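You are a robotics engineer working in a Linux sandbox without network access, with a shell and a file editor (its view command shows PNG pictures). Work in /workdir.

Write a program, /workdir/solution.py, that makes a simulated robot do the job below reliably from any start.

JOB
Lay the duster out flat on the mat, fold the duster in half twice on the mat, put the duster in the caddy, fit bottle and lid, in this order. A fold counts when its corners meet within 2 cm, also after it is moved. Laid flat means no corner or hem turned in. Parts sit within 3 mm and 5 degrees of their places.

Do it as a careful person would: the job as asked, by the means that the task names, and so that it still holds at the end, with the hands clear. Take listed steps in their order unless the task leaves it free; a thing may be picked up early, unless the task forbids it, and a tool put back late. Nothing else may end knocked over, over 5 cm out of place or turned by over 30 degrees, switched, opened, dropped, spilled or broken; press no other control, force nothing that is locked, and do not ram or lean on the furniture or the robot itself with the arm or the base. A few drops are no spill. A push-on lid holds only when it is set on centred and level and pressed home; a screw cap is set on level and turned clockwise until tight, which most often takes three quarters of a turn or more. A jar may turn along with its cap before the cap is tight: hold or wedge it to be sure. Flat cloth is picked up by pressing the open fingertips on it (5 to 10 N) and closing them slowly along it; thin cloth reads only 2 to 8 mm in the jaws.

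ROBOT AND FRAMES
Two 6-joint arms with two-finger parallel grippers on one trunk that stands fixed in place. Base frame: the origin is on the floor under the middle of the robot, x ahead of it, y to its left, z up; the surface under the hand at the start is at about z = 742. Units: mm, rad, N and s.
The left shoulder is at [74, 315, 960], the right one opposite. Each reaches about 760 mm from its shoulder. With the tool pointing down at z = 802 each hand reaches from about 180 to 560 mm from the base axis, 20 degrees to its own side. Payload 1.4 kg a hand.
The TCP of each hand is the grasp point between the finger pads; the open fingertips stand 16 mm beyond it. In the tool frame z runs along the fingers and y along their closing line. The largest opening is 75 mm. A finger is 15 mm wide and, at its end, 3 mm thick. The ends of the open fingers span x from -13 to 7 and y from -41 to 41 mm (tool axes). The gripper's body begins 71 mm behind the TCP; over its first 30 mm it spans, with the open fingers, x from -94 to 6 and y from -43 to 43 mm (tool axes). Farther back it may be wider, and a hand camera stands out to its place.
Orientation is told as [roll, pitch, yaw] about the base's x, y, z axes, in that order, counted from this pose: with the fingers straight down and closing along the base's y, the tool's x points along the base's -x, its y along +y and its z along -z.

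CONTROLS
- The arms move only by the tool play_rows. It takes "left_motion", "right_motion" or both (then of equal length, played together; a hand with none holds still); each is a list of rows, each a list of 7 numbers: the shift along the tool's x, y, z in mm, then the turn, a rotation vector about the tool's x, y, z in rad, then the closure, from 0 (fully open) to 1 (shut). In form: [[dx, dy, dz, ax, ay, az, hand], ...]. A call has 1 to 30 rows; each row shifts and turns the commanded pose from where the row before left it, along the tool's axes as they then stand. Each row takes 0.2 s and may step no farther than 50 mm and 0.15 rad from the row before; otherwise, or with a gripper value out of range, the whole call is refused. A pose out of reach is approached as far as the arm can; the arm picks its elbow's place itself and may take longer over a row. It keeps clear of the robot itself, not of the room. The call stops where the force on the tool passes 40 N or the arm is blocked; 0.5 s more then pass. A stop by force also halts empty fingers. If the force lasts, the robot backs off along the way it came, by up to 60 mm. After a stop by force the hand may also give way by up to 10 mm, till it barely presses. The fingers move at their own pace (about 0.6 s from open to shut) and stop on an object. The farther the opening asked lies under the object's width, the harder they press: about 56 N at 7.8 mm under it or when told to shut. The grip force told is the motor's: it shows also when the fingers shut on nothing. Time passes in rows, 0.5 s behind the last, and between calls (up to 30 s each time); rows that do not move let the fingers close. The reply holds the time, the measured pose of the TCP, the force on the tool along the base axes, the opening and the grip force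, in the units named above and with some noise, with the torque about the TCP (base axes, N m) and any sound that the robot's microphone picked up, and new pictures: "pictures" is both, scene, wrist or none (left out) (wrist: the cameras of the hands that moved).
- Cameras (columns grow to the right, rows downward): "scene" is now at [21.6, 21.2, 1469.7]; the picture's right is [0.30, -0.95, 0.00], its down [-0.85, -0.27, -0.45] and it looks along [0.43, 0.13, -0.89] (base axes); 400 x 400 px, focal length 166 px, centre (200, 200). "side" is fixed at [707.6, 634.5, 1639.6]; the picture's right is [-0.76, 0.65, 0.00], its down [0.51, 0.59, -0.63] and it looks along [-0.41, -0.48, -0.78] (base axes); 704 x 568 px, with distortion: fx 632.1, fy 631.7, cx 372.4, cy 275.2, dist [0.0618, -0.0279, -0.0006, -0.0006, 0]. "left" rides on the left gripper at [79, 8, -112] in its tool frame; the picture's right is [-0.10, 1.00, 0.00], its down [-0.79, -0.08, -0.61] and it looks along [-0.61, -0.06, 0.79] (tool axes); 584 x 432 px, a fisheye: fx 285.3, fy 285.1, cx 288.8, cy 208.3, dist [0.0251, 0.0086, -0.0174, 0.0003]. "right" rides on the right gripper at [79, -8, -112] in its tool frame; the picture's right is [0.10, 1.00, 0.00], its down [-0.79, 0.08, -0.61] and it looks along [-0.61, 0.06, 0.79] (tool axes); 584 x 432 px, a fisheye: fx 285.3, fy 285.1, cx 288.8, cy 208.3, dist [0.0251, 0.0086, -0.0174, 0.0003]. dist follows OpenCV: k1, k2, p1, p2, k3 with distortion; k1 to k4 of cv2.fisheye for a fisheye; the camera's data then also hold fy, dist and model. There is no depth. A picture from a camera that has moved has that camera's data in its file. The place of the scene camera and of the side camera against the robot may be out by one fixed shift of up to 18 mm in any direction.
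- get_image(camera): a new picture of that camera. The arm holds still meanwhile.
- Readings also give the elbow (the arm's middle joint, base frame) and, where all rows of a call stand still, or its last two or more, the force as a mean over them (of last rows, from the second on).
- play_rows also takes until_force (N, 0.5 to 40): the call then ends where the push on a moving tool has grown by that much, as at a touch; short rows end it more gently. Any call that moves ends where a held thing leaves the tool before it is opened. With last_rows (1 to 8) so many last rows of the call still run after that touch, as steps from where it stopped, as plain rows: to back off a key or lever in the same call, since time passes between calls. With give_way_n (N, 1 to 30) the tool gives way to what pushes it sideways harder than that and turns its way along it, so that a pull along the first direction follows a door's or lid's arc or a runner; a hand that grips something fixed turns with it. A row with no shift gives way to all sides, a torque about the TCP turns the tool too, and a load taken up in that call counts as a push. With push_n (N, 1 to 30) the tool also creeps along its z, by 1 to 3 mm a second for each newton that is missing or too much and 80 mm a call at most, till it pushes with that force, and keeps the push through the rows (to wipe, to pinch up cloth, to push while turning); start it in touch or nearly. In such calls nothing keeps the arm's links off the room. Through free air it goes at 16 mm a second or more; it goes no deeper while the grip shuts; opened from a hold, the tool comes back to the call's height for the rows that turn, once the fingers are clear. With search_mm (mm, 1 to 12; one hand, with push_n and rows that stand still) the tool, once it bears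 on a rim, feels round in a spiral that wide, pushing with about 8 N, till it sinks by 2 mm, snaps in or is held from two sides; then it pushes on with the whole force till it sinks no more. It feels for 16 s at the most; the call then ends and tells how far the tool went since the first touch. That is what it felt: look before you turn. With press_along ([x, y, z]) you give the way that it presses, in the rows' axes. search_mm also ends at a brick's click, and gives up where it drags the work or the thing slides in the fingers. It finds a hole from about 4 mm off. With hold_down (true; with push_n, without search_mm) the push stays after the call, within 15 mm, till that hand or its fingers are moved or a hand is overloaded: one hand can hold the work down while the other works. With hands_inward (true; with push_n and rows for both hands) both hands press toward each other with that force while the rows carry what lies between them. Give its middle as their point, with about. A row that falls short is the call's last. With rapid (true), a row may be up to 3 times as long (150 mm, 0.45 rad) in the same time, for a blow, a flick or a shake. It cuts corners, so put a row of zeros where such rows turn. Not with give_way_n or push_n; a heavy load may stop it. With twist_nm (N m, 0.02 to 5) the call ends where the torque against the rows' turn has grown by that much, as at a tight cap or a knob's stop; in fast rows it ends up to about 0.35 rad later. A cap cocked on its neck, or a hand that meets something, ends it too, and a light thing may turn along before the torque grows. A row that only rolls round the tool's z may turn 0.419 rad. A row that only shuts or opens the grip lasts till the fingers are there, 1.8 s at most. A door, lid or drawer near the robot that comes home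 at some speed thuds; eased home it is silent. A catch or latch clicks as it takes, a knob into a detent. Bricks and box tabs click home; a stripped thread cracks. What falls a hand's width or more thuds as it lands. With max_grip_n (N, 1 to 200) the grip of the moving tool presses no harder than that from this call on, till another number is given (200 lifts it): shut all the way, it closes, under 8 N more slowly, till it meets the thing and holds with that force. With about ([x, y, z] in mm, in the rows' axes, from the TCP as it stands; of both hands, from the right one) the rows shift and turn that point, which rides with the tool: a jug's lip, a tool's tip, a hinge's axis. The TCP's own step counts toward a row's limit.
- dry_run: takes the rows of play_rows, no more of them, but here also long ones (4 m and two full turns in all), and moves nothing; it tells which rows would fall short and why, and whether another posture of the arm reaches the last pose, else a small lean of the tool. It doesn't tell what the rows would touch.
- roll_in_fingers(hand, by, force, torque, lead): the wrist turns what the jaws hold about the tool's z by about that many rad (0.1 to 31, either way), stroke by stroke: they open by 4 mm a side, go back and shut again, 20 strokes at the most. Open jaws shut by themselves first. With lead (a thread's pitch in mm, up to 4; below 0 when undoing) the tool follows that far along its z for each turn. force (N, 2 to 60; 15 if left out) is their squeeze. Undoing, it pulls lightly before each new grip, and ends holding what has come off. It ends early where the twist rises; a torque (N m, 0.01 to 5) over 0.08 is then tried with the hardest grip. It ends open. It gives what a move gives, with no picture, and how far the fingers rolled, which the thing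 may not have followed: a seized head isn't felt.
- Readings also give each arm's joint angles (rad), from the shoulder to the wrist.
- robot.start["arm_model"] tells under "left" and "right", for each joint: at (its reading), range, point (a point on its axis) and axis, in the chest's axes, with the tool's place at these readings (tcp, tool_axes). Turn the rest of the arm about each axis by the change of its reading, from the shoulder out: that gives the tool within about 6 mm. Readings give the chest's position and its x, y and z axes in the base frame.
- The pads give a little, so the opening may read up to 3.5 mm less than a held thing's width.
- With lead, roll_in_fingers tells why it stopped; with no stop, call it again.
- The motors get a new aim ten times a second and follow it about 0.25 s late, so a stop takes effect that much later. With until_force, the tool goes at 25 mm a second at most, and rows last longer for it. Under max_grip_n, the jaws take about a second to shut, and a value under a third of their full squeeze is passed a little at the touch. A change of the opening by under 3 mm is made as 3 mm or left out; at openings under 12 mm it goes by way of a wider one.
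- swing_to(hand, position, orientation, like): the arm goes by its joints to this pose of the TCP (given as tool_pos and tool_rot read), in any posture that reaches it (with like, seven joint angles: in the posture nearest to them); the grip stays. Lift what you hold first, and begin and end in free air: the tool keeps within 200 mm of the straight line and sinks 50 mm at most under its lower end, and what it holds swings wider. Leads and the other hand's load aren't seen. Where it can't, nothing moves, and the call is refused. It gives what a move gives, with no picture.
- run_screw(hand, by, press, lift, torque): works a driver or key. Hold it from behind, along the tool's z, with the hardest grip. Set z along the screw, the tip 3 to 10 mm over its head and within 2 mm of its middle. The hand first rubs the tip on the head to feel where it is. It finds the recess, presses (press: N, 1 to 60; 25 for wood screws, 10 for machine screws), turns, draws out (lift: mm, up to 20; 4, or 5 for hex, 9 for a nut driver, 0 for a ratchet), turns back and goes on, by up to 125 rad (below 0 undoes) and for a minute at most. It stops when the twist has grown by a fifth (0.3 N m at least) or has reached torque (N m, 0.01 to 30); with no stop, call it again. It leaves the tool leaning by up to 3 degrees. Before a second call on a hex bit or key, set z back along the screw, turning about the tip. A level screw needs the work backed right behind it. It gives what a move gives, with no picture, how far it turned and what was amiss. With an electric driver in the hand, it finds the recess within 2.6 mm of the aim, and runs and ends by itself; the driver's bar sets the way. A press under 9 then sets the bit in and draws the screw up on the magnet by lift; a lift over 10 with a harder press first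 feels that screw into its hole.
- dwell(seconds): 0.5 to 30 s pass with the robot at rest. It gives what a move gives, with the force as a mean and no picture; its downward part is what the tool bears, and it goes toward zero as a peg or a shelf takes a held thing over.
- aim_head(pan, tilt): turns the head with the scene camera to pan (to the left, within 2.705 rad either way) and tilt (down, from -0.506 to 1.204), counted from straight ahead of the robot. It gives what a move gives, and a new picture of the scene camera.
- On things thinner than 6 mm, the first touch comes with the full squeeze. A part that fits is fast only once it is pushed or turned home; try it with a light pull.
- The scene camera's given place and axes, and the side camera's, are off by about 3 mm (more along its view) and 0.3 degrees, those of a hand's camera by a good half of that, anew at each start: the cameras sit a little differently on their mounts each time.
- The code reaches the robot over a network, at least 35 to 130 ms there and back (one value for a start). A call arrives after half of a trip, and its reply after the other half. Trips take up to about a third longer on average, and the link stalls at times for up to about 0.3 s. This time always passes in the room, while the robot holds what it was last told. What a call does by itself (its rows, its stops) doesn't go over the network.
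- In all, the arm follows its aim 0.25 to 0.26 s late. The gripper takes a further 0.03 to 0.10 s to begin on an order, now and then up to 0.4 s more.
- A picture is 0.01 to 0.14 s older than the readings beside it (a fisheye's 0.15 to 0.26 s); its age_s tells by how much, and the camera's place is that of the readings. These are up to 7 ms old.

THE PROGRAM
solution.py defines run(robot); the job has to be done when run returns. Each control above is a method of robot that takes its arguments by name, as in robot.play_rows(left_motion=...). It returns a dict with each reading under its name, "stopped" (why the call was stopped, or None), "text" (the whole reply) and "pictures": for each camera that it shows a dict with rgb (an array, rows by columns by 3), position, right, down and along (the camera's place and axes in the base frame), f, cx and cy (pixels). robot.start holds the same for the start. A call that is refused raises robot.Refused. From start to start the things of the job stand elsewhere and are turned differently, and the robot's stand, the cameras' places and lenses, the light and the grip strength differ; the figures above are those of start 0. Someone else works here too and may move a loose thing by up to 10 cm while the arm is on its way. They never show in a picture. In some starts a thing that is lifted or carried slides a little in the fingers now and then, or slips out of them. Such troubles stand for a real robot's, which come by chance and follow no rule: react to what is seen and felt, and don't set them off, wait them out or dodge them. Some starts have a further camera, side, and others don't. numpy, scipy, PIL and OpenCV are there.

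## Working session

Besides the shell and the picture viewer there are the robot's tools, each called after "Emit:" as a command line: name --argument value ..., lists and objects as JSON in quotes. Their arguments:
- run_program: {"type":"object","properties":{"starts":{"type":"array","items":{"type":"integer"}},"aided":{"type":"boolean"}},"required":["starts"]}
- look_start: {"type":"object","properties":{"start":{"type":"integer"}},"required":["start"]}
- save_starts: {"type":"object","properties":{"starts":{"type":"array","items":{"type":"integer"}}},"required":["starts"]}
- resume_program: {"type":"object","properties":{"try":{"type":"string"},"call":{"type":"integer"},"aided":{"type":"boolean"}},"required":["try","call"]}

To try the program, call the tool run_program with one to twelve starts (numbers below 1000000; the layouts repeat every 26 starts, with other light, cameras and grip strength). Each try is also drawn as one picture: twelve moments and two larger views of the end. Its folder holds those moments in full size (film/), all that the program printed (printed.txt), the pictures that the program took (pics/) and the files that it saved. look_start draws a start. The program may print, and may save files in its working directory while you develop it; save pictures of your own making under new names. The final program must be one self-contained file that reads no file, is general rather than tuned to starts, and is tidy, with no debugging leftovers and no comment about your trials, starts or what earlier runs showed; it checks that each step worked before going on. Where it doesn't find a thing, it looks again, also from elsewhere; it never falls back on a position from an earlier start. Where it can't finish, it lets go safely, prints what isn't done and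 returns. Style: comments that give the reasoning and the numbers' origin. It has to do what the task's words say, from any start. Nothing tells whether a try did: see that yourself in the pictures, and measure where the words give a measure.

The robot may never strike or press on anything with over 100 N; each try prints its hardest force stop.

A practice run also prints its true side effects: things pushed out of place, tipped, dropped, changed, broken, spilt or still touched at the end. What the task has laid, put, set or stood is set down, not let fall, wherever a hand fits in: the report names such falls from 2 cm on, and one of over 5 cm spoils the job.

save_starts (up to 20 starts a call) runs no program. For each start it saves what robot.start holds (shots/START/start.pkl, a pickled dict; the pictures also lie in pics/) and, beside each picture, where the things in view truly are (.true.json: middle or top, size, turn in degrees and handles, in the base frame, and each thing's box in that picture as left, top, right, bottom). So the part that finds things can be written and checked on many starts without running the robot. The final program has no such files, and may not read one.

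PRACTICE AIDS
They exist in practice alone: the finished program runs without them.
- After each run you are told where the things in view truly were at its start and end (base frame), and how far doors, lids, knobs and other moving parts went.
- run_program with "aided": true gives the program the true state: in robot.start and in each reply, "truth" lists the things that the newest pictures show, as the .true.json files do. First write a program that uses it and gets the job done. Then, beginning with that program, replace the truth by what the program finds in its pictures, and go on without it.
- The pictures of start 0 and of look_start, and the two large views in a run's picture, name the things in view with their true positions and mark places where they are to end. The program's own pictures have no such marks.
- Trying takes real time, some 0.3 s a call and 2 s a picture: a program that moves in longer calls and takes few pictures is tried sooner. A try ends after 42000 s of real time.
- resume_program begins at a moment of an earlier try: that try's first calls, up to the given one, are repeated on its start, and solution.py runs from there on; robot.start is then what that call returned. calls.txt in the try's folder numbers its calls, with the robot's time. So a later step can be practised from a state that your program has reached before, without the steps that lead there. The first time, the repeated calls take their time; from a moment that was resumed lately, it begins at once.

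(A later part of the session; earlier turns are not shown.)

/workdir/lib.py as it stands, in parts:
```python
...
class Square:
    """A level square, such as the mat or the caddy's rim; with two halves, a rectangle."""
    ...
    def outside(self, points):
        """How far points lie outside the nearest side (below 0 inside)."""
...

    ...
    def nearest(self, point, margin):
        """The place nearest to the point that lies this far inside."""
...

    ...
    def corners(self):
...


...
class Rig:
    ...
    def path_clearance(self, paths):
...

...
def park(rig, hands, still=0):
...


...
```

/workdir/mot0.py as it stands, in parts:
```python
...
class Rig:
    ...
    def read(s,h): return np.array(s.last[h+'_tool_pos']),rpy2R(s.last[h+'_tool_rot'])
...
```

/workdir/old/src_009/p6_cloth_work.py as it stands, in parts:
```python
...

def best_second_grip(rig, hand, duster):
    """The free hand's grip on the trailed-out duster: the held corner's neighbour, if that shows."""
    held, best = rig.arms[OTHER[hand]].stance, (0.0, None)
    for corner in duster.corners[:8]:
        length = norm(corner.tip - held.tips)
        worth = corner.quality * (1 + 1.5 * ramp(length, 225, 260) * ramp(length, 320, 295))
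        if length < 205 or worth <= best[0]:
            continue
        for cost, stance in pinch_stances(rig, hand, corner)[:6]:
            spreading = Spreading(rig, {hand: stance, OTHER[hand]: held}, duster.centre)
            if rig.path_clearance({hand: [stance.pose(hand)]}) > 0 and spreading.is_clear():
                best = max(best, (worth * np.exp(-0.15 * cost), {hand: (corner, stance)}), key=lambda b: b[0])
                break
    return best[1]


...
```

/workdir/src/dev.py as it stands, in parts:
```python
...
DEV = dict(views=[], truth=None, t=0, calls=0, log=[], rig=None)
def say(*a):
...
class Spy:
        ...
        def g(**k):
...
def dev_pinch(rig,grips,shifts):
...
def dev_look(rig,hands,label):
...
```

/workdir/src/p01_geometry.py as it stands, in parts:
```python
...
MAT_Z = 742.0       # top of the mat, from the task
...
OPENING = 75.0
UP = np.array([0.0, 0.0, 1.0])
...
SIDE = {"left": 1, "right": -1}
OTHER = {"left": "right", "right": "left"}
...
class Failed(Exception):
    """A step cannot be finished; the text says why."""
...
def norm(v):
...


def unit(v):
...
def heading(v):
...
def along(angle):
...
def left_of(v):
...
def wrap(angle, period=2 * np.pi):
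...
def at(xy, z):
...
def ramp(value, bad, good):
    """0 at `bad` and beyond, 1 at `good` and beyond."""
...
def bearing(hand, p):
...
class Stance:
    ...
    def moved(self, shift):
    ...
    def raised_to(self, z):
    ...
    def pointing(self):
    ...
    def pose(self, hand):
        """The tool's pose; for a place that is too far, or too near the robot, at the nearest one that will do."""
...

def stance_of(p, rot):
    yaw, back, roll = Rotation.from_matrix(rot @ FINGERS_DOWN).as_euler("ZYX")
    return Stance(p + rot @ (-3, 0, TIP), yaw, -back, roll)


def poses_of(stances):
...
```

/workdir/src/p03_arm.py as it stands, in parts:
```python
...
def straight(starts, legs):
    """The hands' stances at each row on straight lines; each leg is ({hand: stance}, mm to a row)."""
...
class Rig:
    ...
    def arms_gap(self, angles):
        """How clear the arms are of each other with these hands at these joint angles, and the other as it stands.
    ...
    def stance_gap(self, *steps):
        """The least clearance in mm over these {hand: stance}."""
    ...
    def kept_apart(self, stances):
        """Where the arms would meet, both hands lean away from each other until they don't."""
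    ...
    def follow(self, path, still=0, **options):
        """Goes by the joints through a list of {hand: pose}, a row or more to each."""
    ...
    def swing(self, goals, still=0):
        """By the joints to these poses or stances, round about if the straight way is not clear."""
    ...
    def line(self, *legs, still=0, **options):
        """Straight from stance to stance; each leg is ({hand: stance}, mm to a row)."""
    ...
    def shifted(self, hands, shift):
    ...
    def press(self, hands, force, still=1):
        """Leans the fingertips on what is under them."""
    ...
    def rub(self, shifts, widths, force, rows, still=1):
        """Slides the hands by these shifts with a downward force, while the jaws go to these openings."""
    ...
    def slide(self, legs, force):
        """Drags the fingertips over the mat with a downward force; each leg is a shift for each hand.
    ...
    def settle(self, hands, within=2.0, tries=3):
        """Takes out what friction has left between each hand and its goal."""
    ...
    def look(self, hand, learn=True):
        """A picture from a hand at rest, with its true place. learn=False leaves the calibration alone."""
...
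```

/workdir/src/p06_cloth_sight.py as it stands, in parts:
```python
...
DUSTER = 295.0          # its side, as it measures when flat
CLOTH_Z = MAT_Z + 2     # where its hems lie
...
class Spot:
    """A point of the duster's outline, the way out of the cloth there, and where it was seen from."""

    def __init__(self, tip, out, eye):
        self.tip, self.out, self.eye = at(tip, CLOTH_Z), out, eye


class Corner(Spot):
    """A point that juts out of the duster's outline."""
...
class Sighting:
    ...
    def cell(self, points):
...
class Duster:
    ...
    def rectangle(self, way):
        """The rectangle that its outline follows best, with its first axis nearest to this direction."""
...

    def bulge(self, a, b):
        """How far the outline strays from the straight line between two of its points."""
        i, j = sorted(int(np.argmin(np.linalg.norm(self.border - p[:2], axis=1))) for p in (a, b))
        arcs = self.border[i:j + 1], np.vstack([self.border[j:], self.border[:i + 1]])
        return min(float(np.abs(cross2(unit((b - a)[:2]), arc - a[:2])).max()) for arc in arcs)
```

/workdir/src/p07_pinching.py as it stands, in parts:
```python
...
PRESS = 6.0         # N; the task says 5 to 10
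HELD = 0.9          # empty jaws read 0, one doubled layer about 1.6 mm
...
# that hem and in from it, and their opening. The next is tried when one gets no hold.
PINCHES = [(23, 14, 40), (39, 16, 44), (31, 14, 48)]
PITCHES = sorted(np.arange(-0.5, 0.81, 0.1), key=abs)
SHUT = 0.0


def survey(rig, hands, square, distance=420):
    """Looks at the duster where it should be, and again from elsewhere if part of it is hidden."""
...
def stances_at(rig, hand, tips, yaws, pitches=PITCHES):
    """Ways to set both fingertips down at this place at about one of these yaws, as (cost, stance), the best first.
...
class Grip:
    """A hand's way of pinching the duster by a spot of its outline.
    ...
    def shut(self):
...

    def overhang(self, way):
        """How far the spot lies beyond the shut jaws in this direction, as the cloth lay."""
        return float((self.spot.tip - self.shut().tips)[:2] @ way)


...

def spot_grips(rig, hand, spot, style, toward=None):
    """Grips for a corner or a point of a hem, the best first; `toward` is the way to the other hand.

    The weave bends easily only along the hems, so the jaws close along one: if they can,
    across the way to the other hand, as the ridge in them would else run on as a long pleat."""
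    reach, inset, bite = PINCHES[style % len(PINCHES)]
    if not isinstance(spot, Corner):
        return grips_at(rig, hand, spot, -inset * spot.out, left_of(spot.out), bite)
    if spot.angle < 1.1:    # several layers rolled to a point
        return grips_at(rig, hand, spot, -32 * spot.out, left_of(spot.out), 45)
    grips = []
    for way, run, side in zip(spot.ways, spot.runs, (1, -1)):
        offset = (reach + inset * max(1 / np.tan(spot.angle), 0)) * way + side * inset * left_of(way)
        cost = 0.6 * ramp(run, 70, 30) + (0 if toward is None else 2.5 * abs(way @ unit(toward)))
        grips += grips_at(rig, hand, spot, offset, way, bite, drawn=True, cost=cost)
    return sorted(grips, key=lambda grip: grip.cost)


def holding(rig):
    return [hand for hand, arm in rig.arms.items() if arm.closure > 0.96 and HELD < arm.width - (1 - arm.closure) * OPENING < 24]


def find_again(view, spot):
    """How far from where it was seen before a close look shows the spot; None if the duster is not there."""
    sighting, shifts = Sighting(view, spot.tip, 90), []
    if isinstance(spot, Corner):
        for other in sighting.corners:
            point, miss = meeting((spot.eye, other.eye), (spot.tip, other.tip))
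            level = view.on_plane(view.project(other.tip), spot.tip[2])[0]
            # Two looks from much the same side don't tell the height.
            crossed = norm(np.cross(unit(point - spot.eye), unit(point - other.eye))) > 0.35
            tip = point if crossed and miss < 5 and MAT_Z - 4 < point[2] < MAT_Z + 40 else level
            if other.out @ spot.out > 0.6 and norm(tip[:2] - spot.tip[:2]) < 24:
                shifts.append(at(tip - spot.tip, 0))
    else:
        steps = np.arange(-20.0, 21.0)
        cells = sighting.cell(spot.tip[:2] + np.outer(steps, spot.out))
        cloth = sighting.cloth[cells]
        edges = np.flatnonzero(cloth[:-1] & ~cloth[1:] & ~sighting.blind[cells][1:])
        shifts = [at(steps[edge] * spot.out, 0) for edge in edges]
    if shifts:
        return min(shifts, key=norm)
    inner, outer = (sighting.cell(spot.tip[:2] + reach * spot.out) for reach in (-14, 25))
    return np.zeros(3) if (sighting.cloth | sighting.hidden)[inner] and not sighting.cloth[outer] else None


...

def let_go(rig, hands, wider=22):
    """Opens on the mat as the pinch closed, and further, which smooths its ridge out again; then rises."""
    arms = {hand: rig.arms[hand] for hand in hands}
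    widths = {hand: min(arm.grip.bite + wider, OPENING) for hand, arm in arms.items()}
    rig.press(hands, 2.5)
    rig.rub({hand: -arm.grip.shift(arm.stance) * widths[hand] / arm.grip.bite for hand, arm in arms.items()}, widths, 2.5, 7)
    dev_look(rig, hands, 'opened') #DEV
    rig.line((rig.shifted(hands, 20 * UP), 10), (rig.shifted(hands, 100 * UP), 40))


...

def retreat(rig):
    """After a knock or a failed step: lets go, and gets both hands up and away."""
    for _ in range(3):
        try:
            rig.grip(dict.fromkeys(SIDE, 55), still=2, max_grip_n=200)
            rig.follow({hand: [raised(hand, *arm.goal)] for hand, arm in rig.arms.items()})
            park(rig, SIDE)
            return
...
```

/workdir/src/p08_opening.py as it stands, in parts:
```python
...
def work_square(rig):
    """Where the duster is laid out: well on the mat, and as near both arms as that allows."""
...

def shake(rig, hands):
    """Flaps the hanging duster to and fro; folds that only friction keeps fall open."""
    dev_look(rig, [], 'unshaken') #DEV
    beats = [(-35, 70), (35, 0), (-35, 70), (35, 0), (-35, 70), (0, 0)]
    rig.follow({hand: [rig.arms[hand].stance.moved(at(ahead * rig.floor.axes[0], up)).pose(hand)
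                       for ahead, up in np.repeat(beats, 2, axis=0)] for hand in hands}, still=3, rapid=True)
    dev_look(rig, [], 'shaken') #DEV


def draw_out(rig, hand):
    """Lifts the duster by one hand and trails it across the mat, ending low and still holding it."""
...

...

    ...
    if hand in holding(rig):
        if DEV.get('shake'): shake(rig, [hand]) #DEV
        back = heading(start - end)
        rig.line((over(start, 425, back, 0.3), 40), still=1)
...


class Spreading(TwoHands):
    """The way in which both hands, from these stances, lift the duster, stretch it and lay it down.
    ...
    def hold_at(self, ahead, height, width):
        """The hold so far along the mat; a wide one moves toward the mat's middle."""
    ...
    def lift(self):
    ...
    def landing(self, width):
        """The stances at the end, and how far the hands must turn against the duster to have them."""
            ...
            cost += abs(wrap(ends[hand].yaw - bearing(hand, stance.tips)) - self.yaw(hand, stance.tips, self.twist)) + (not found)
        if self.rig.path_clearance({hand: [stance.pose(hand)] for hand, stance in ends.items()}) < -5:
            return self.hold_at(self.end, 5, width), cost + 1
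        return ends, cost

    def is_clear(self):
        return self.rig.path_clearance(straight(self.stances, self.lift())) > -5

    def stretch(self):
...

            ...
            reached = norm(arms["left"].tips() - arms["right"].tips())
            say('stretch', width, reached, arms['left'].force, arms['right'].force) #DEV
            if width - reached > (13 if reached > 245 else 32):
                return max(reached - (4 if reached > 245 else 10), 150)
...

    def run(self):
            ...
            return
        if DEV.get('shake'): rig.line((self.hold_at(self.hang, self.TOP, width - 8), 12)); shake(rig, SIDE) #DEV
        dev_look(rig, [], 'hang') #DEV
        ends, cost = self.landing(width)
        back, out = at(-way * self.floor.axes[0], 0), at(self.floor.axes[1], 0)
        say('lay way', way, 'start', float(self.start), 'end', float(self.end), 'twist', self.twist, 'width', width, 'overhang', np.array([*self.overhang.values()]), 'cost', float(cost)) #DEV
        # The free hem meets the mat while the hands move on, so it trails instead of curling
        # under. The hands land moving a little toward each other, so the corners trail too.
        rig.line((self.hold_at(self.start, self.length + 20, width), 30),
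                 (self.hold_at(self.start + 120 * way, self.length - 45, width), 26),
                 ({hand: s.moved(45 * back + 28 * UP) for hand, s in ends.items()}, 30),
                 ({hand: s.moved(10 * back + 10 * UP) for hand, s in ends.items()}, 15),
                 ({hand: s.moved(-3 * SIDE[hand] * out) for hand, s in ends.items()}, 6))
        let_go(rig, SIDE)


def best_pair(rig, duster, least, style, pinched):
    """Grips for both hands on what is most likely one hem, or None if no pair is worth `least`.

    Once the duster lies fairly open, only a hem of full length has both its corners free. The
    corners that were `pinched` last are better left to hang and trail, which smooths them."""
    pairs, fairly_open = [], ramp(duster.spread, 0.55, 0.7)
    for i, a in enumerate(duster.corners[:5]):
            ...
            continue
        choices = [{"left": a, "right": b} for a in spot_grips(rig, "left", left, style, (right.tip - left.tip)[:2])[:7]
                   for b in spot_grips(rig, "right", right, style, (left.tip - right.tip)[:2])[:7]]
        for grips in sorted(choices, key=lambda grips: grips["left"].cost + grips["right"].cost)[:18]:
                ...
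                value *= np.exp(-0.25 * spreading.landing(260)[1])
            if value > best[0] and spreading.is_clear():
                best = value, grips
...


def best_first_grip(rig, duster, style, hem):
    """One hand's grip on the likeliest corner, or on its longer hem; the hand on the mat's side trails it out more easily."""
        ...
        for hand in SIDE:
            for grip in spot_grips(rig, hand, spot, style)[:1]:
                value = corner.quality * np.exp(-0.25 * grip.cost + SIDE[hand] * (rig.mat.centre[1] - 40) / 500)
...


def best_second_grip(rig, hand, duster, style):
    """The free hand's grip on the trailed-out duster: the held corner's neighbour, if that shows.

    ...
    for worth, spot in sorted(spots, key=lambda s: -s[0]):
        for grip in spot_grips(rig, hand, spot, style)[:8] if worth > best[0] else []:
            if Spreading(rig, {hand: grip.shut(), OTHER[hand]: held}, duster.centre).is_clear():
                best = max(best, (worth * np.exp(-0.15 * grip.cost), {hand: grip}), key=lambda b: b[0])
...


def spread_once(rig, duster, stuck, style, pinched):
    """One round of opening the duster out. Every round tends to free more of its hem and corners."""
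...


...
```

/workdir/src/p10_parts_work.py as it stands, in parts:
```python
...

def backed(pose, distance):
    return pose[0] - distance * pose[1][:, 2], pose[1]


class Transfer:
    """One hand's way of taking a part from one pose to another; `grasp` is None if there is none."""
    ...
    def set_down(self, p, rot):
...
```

```bash
cd /workdir; python3 - <<'E'
import re
def sub(path, old, new, n=1):
    s=open(path).read(); assert s.count(old)>=1,(path,old); assert n==0 or s.count(old)==n,(path,old,s.count(old)); open(path,'w').write(s.replace(old,new))
def between(path,a,b,new):
    s=open(path).read(); i=s.index(a); j=s.index(b,i) if b else len(s); open(path,'w').write(s[:i]+new+s[j:])

p='src/p06_cloth_sight.py'
sub(p,'''    """A point of the duster's outline, the way out of the cloth there, and where it was seen from."""

    def __init__(self, tip, out, eye):
        self.tip, self.out, self.eye = at(tip, CLOTH_Z), out, eye
''','''    """A point of the duster's outline, the way out of the cloth there, and where it was seen from.

    A `raised` one, such as a fold's edge, is placed only roughly by a single picture."""

    def __init__(self, tip, out, eye=None, raised=False):
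        self.tip, self.out, self.eye, self.raised = at(tip, CLOTH_Z), out, eye, raised
''')
sub(p,'''    def bulge(self, a, b):''','''    def tips(self, box):
        """The points of its outline that reach farthest toward the corners of this rectangle."""
        return np.array([self.border[np.argmax(self.border @ way)] for way in Square((0, 0), box.yaw, 1).corners()])

    def bulge(self, a, b):''')

p='src/p07_pinching.py'
sub(p,'PINCHES = [(23, 14, 40), (39, 16, 44), (31, 14, 48)]','PINCHES = [(25, 15, 42), (30, 17, 46), (39, 16, 44)]')
sub(p,'SHUT = 0.0\n','')
sub(p,'''    def overhang(self, way):''','''    def over(self, height):
        """A swung hand comes down along its fingers."""
        return self.stance.moved(at(-max(self.stance.pitch, 0) * max(height - 12, 0) * along(self.stance.yaw), height))

    def approach(self):
        return self.over(75).moved(at(-12 * along(self.stance.yaw), 0))

    def overhang(self, way):''')
sub(p,'''def holding(rig):''','''def grips_gap(rig, grips):
    """The least clearance on the way down to these grips and while they shut."""
    return rig.stance_gap(*({hand: stage(grip) for hand, grip in grips.items()}
                            for stage in (Grip.approach, lambda grip: grip.stance, Grip.shut)))


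def holding(rig):''')
sub(p,'''if arm.closure > 0.96 and HELD < arm.width - (1 - arm.closure) * OPENING < 24]''','''if arm.grip and arm.closure == 1 and HELD < arm.width < 24]''')
between(p,'''    else:
        steps = np.arange(-20.0, 21.0)''','def let_go(','''    elif not spot.raised:
        steps = np.arange(-20.0, 21.0)
        cells = sighting.cell(spot.tip[:2] + np.outer(steps, spot.out))
        cloth = sighting.cloth[cells]
        edges = np.flatnonzero(cloth[:-1] & ~cloth[1:] & ~sighting.blind[cells][1:])
        shifts = [at(steps[edge] * spot.out, 0) for edge in edges]
    if shifts:
        return min(shifts, key=norm)
    inner, outer = (sighting.cell(spot.tip[:2] + np.outer(reach, spot.out)) for reach in ((-14, -32), (22, 45)))
    return np.zeros(3) if (sighting.cloth | sighting.hidden)[inner].any() and not sighting.cloth[outer].all() else None


def pinch(rig, grips, force=PRESS, lift=30):
    """Pinches up the duster with {hand: grip}, and tells which hands got hold of it.

    Someone may have moved it while the arm was on its way, so each hand looks again from close by."""
    for hand, grip in grips.items():
        rig.arms[hand].closure, rig.arms[hand].grip = 1 - grip.bite / OPENING, grip
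    rig.swing({hand: grip.approach() for hand, grip in grips.items()}, still=3)
    shifts = {hand: find_again(rig.look(hand), grip.spot) for hand, grip in grips.items()}
    if any(shift is None for shift in shifts.values()):
        raise Failed("the duster is no longer where it was")

    def over(height):
        return {hand: grip.over(height).moved(shifts[hand]) for hand, grip in grips.items()}

    rig.line((over(40), 25), (over(12), 14), still=1)
    rig.settle(grips, tries=1)
    rig.line((over(2), 10))
    rig.press(grips, force)
    dev_pinch(rig, grips, shifts) #DEV
    rig.rub({hand: grip.shift(grip.stance) for hand, grip in grips.items()}, dict.fromkeys(grips, 0.0), force, 6, still=2)
    rig.line((rig.shifted(grips, 10 * UP), 8), (rig.shifted(grips, lift * UP), 15))
    say('lifted', [rig.arms[h].width for h in grips]) #DEV
    missed = [hand for hand in grips if hand not in holding(rig)]
    if missed:  # a mere wisp of cloth must not be dragged off
        rig.grip(dict.fromkeys(missed, 30))
    return [hand for hand in grips if hand not in missed]


def take_hold(rig, grips):
    """Pinches; a hand that misses tries the other ways of pinching its spot."""
    pinch(rig, grips)
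    for hand, grip in grips.items():
        for style in range(1, len(PINCHES)):
            if hand in holding(rig):
                break
            # Like the first in yaw, as the way on was planned with that.
            choices = [g for g in spot_grips(rig, hand, grip.spot, style) if grips_gap(rig, {hand: g}) > 0]
            if choices:
                pinch(rig, {hand: min(choices, key=lambda g: g.cost + abs(wrap(g.stance.yaw - grip.stance.yaw)))})
    return holding(rig)


''')
sub(p,'''def spot_grips(rig, hand, spot, style, toward=None):''','''def spot_grips(rig, hand, spot, style=0, toward=None):''')
sub(p,'PINCHES[style % len(PINCHES)]','PINCHES[style]')
sub(p,'''    dev_look(rig, hands, 'opened') #DEV
    rig.line((rig.shifted(hands, 20 * UP), 10), (rig.shifted(hands, 100 * UP), 40))
''','''    rise(rig, hands)


def rise(rig, hands):
    for hand in hands:
        rig.arms[hand].grip = None
    rig.line((rig.shifted(hands, 20 * UP), 10), (rig.shifted(hands, 100 * UP), 40))
''')
between(p,'def retreat(rig):',None,'''def set_down(rig):
    """Lowers whatever the hands still hold of the duster, well inside the mat's edges, and lets go."""
    hands = holding(rig)
    if hands:
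        middle = np.mean([rig.arms[hand].stance.tips for hand in hands], axis=0)
        shift = at(rig.floor.nearest(middle, 130) - middle[:2], 0)
        # From over the caddy it must first clear the rim, hanging at full length.
        up = max(1020 - middle[2], 0) * UP if rig.floor.outside(middle) > 20 else 0 * UP
        rig.line((rig.shifted(hands, up), 30), (rig.shifted(hands, up + shift), 30),
                 ({hand: s.raised_to(MAT_Z + 8) for hand, s in rig.shifted(hands, shift).items()}, 20))
        let_go(rig, hands, 0)


def retreat(rig):
    """After a knock or a failed step: lets go, and gets both hands up and away."""
    for attempt in range(4):
        try:
            if attempt < 2:
                set_down(rig)
            rig.grip(dict.fromkeys(SIDE, 55), still=2, max_grip_n=200)
            for arm in rig.arms.values():
                arm.grip = None
            low = [hand for hand, arm in rig.arms.items() if arm.stance.tips[2] < 850]
            if low and (attempt % 2 or rig.arms_gap({}) > -5):
                rig.follow([{hand: backed(rig.arms[hand].goal, distance) for hand in low} for distance in (25, 70)])
            park(rig, SIDE)
            return
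        except Failed as failure:
            print("while backing off:", failure)
            say('FAILED retreat', failure) #DEV
''')
sub('src/p10_parts_work.py','''def backed(pose, distance):
    return pose[0] - distance * pose[1][:, 2], pose[1]


''','')
sub('src/p01_geometry.py','''def stance_of(p, rot):''','''def backed(pose, distance):
    return pose[0] - distance * pose[1][:, 2], pose[1]


def stance_of(p, rot):''')

p='src/p08_opening.py'
between(p,'def shake(','def draw_out(','''def shake(rig, hands):
    """Flaps the hanging duster to and fro; folds that only friction keeps fall open."""
    beats = [(-35, 70), (35, 0), (-35, 70), (35, 0), (-35, 70), (0, 0)]
    rig.follow([poses_of(rig.shifted(hands, at(ahead * rig.floor.axes[0], up))) for ahead, up in np.repeat(beats, 2, axis=0)],
               still=4, rapid=True)


''')
sub(p,'''        if DEV.get('shake'): shake(rig, [hand]) #DEV
''','''        shake(rig, [hand])
''')
sub(p,'''        if self.rig.path_clearance({hand: [stance.pose(hand)] for hand, stance in ends.items()}) < -5:
''','''        if self.rig.stance_gap(ends) < 0:
''')
sub(p,'''        return self.rig.path_clearance(straight(self.stances, self.lift())) > -5
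''','''        return all(self.rig.stance_gap(stances) > -8 for stances in straight(self.stances, self.lift()))
''')
sub(p,'''            say('stretch', width, reached, arms['left'].force, arms['right'].force) #DEV
''','')
between(p,"        if DEV.get('shake'): rig.line(",'def best_pair(','''        if DEV.get('shake'): rig.line((self.hold_at(self.hang, self.TOP, width - 8), 12)); shake(rig, SIDE) #DEV
        dev_look(rig, [], 'hang') #DEV
        ends, cost = self.landing(width)
        back, out = at(-way * self.floor.axes[0], 0), at(self.floor.axes[1], 0)
        flap = max(DUSTER - self.length - 21, 20)    # what hangs over in front, beyond the top of the pinched loop
        recoil = DEV['recoil'] * flap
        say('lay way', way, 'start', float(self.start), 'end', float(self.end), 'twist', self.twist, 'width', width, 'overhang', np.array([*self.overhang.values()]), 'cost', float(cost), 'recoil', float(recoil)) #DEV

        def near_end(behind, height, inward=0.0):
            return {hand: s.moved(behind * back + height * UP - inward * SIDE[hand] * out) for hand, s in ends.items()}

        # The free hem meets the mat while the hands move on, so it trails instead of curling under.
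        # For the same reason the hands back up as the held hem comes down.
        legs = [(near_end(0, flap + 22), 30), (near_end(0, flap - 6), 10), (near_end(recoil, 2, 2), 6)]
        if not recoil: legs = [(near_end(45, 28), 30), (near_end(10, 10), 15), (near_end(0, 0, 3), 6)] #DEV
        rig.line((self.hold_at(self.start, self.length + 20, width), 30),
                 (self.hold_at(self.start + 120 * way, self.length - 45, width), 26), *legs)
        let_go(rig, SIDE)


''')
sub(p,'def best_pair(rig, duster, least, style, pinched):','def best_pair(rig, duster, least, pinched):')
sub(p,'''spot_grips(rig, "left", left, style, (right.tip - left.tip)[:2])''','''spot_grips(rig, "left", left, toward=(right.tip - left.tip)[:2])''')
sub(p,'''spot_grips(rig, "right", right, style, (left.tip - right.tip)[:2])''','''spot_grips(rig, "right", right, toward=(left.tip - right.tip)[:2])''')
sub(p,'''            if value > best[0] and spreading.is_clear():''','''            if value > best[0] and grips_gap(rig, grips) > 0 and spreading.is_clear():''')
sub(p,'def best_first_grip(rig, duster, style, hem):','def best_first_grip(rig, duster, hem):')
sub(p,'spot_grips(rig, hand, spot, style)[:1]','spot_grips(rig, hand, spot)[:1]')
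sub(p,'def best_second_grip(rig, hand, duster, style):','def best_second_grip(rig, hand, duster):')
sub(p,'spot_grips(rig, hand, spot, style)[:8]','spot_grips(rig, hand, spot)[:8]')
sub(p,'''            if Spreading(rig, {hand: grip.shut(), OTHER[hand]: held}, duster.centre).is_clear():''','''            spreading = Spreading(rig, {hand: grip.shut(), OTHER[hand]: held}, duster.centre)
            if grips_gap(rig, {hand: grip}) > 0 and spreading.is_clear():''')
between(p,'def spread_once(',None,'''def spread_once(rig, duster, stuck, pinched):
    """One round of opening the duster out. Every round tends to free more of its hem and corners."""
    best = duster.corners[0].quality if duster.corners else 0
    least = max(best * (0.2 - 0.17 * ramp(duster.spread, 0.4, 0.8)), 0.02)
    grips = None if stuck else best_pair(rig, duster, least, pinched)
    if grips is None:
        grips = best_first_grip(rig, duster, hem=stuck % 2 == 0 and stuck > 0)
        if grips is None:
            raise Failed("no corner of the duster is in reach")
        park(rig, [hand for hand in SIDE if hand not in grips])
    hands = take_hold(rig, grips)
    if len(hands) == 1:
        draw_out(rig, hands[0])
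        free = OTHER[hands[0]]
        if hands[0] in holding(rig):
            duster = survey(rig, [free], Square(work_square(rig).place((-20, 30 * SIDE[free])), 0, 150), 380)
            grips = best_second_grip(rig, free, duster)
            if grips is not None:
                take_hold(rig, grips)
    if len(holding(rig)) == 2:
        grips = {hand: arm.grip for hand, arm in rig.arms.items()} if len(hands) == 2 else None
        Spreading(rig, {hand: arm.stance for hand, arm in rig.arms.items()}, duster.centre, grips).run()
    # With one hand left on it, it is trailed out and set down rather than dropped.
    for hand in holding(rig):
        if rig.arms[hand].stance.tips[2] > MAT_Z + 100:
            draw_out(rig, hand)
    set_down(rig)


class Hem:
    """One of the four sides of a duster that lies roughly square, from its outline's farthest points."""

    def __init__(self, duster, tips, index):
        a, b, c, d = np.roll(tips, -index, axis=0)
        self.ends, self.way, self.lack = (a, b), unit(b - a), DUSTER - norm(b - a)
        self.out, self.bulge = -left_of(self.way), duster.bulge(a, b)
        self.slack = DUSTER - (norm(c - b) + norm(a - d)) / 2   # what the duster lacks behind this hem


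def hems_of(duster, mat):
    tips = duster.tips(duster.rectangle(mat.axes[0]))
    return [Hem(duster, tips, index) for index in range(4)]


def iron(rig, hem, outward):
    """Shut fingertips press on both corners of a hem, drag it outward and then pull it taut.

    That draws out ridges and pleats, and makes none of its own, as a pinch would."""
    ends = [(end + 15 * side * hem.way - 13 * hem.out, -side * hem.way) for end, side in zip(hem.ends, (1, -1))]
    outward = np.clip(-rig.floor.outside(np.array(hem.ends)).max() - 16, 0, outward)
    best = np.inf, None, None
    for order in (dict(zip(SIDE, ends)), dict(zip(SIDE, ends[::-1]))):
        legs = [{hand: outward * hem.out + 5 * apart for hand, (_, apart) in order.items()},
                {hand: 6 * hem.out + (14 + np.clip(hem.lack, 0, 70) / 2) * apart for hand, (_, apart) in order.items()}]
        found = [stances_at(rig, hand, at(place, MAT_Z + 2), bearing(hand, place) + np.array([0, 1.3, -1.3]))[:4]
                 for hand, (place, _) in order.items()]
        for (cost_left, left), (cost_right, right) in product(*found):
            starts = rig.kept_apart({"left": left, "right": right})
            cost = cost_left + cost_right + 2 * norm(starts["left"].pointing() - left.pointing())
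            steps = [{hand: s.moved(at(sum(leg[hand] for leg in legs[:done]) + np.zeros(2), height)) for hand, s in starts.items()}
                     for done, height in ((0, 60), (0, 0), (1, 0), (2, 0))]
            if cost < best[0] and rig.stance_gap(*steps) > -3:
                best = cost, starts, legs
    cost, starts, legs = best
    say('IRON', *hem.ends, 'lack', hem.lack, 'bulge', hem.bulge, 'slack', float(hem.slack), 'outward', float(outward), 'cost', float(cost)) #DEV
    if starts is None:
        return False
    for arm in rig.arms.values():
        arm.closure = 1.0
    rig.swing({hand: s.moved(60 * UP) for hand, s in starts.items()})
    rig.line(({hand: s.moved(12 * UP) for hand, s in starts.items()}, 20), still=1)
    rig.settle(SIDE, tries=1)
    rig.line((starts, 10))
    rig.press(SIDE, DEV['iron'])
    say('  on', *[x for h, a in rig.arms.items() for x in (a.tips() - starts[h].tips, a.force)]) #DEV
    rig.slide(legs, DEV['iron'])
    say('  off', *[x for h, a in rig.arms.items() for x in (a.tips() - a.stance.tips, a.force)]) #DEV
    rise(rig, SIDE)
    return True


def lies_flat(duster, mat):
    """A corner or hem that is turned in shortens a side or bends it, and so does a pleat."""
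    hems = hems_of(duster, mat)
    say('flat?', 'lack', np.array([h.lack for h in hems]), 'bulge', np.array([h.bulge for h in hems]), 'out', float(mat.outside(duster.border).max()), 'yaw', heading(hems[0].way)) #DEV
    return not duster.unseen and all(hem.lack < 10 and hem.bulge < 8 for hem in hems) and mat.outside(duster.border).max() < 0


class Opener:
    """Chooses the next step toward a flat duster, and remembers what has been tried."""

    def __init__(self, rig):
        self.rig = rig
        self.before, self.stuck = 0.0, 0
        self.pinched, self.ironed = [], []     # where the hands last held it; the ways it has been ironed since

    def hems_to_iron(self, duster):
        """The hem that was held comes first, as the slack lies there; then the worst of the others."""
        hems = hems_of(duster, self.rig.mat)
        if duster.spread < 0.7 or max(max(hem.lack, 1.5 * hem.bulge) for hem in hems) > 95 or len(self.ironed) >= 4:
            return
        for hem in sorted(hems, key=lambda hem: -hem.lack - hem.bulge):
            hem.done = sum(hem.out @ way > 0.7 for way in self.ironed)
            hem.held = bool(self.pinched) and hem.out @ unit(np.mean(self.pinched, axis=0)[:2] - duster.centre) > 0.7
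            hem.off = self.rig.floor.outside(duster.border[(duster.border - duster.centre) @ hem.out < -100]).max() + 8
        for hem in hems:
            if hem.held and not hem.done and max(hem.slack, hem.lack, hem.bulge) > 7:
                yield hem, max(hem.slack + 12, hem.off + 10, 15)
        for hem in hems: #DEV
            if DEV['drag'] and hem.slack > 14 and not hem.done and any(h.held and h.out @ hem.out < -0.7 for h in hems): yield hem, 2 * hem.slack + 25 #DEV
        for hem in sorted(hems, key=lambda hem: -hem.lack - hem.bulge):
            if not hem.done and (hem.lack > 7 or hem.bulge > 6 or hem.off > 4):
                yield hem, max(hem.bulge + 8, hem.off + 10)

    def step(self, duster):
        for hem, outward in self.hems_to_iron(duster):
            self.ironed.append(hem.out)
            if iron(self.rig, hem, outward):
                return
        # A round that opened nothing would only repeat itself: two layers were pinched as one.
        failed = duster.spread < min(self.before + 0.03, 0.62) or abs(duster.spread - self.before) < 0.004
        self.stuck, self.before, self.ironed = self.stuck + failed, 0.0 if failed else duster.spread, []
        spread_once(self.rig, duster, self.stuck * failed, self.pinched)
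        self.pinched = [arm.tips() for arm in self.rig.arms.values()]
''')
E
```

```text
(no output)
```

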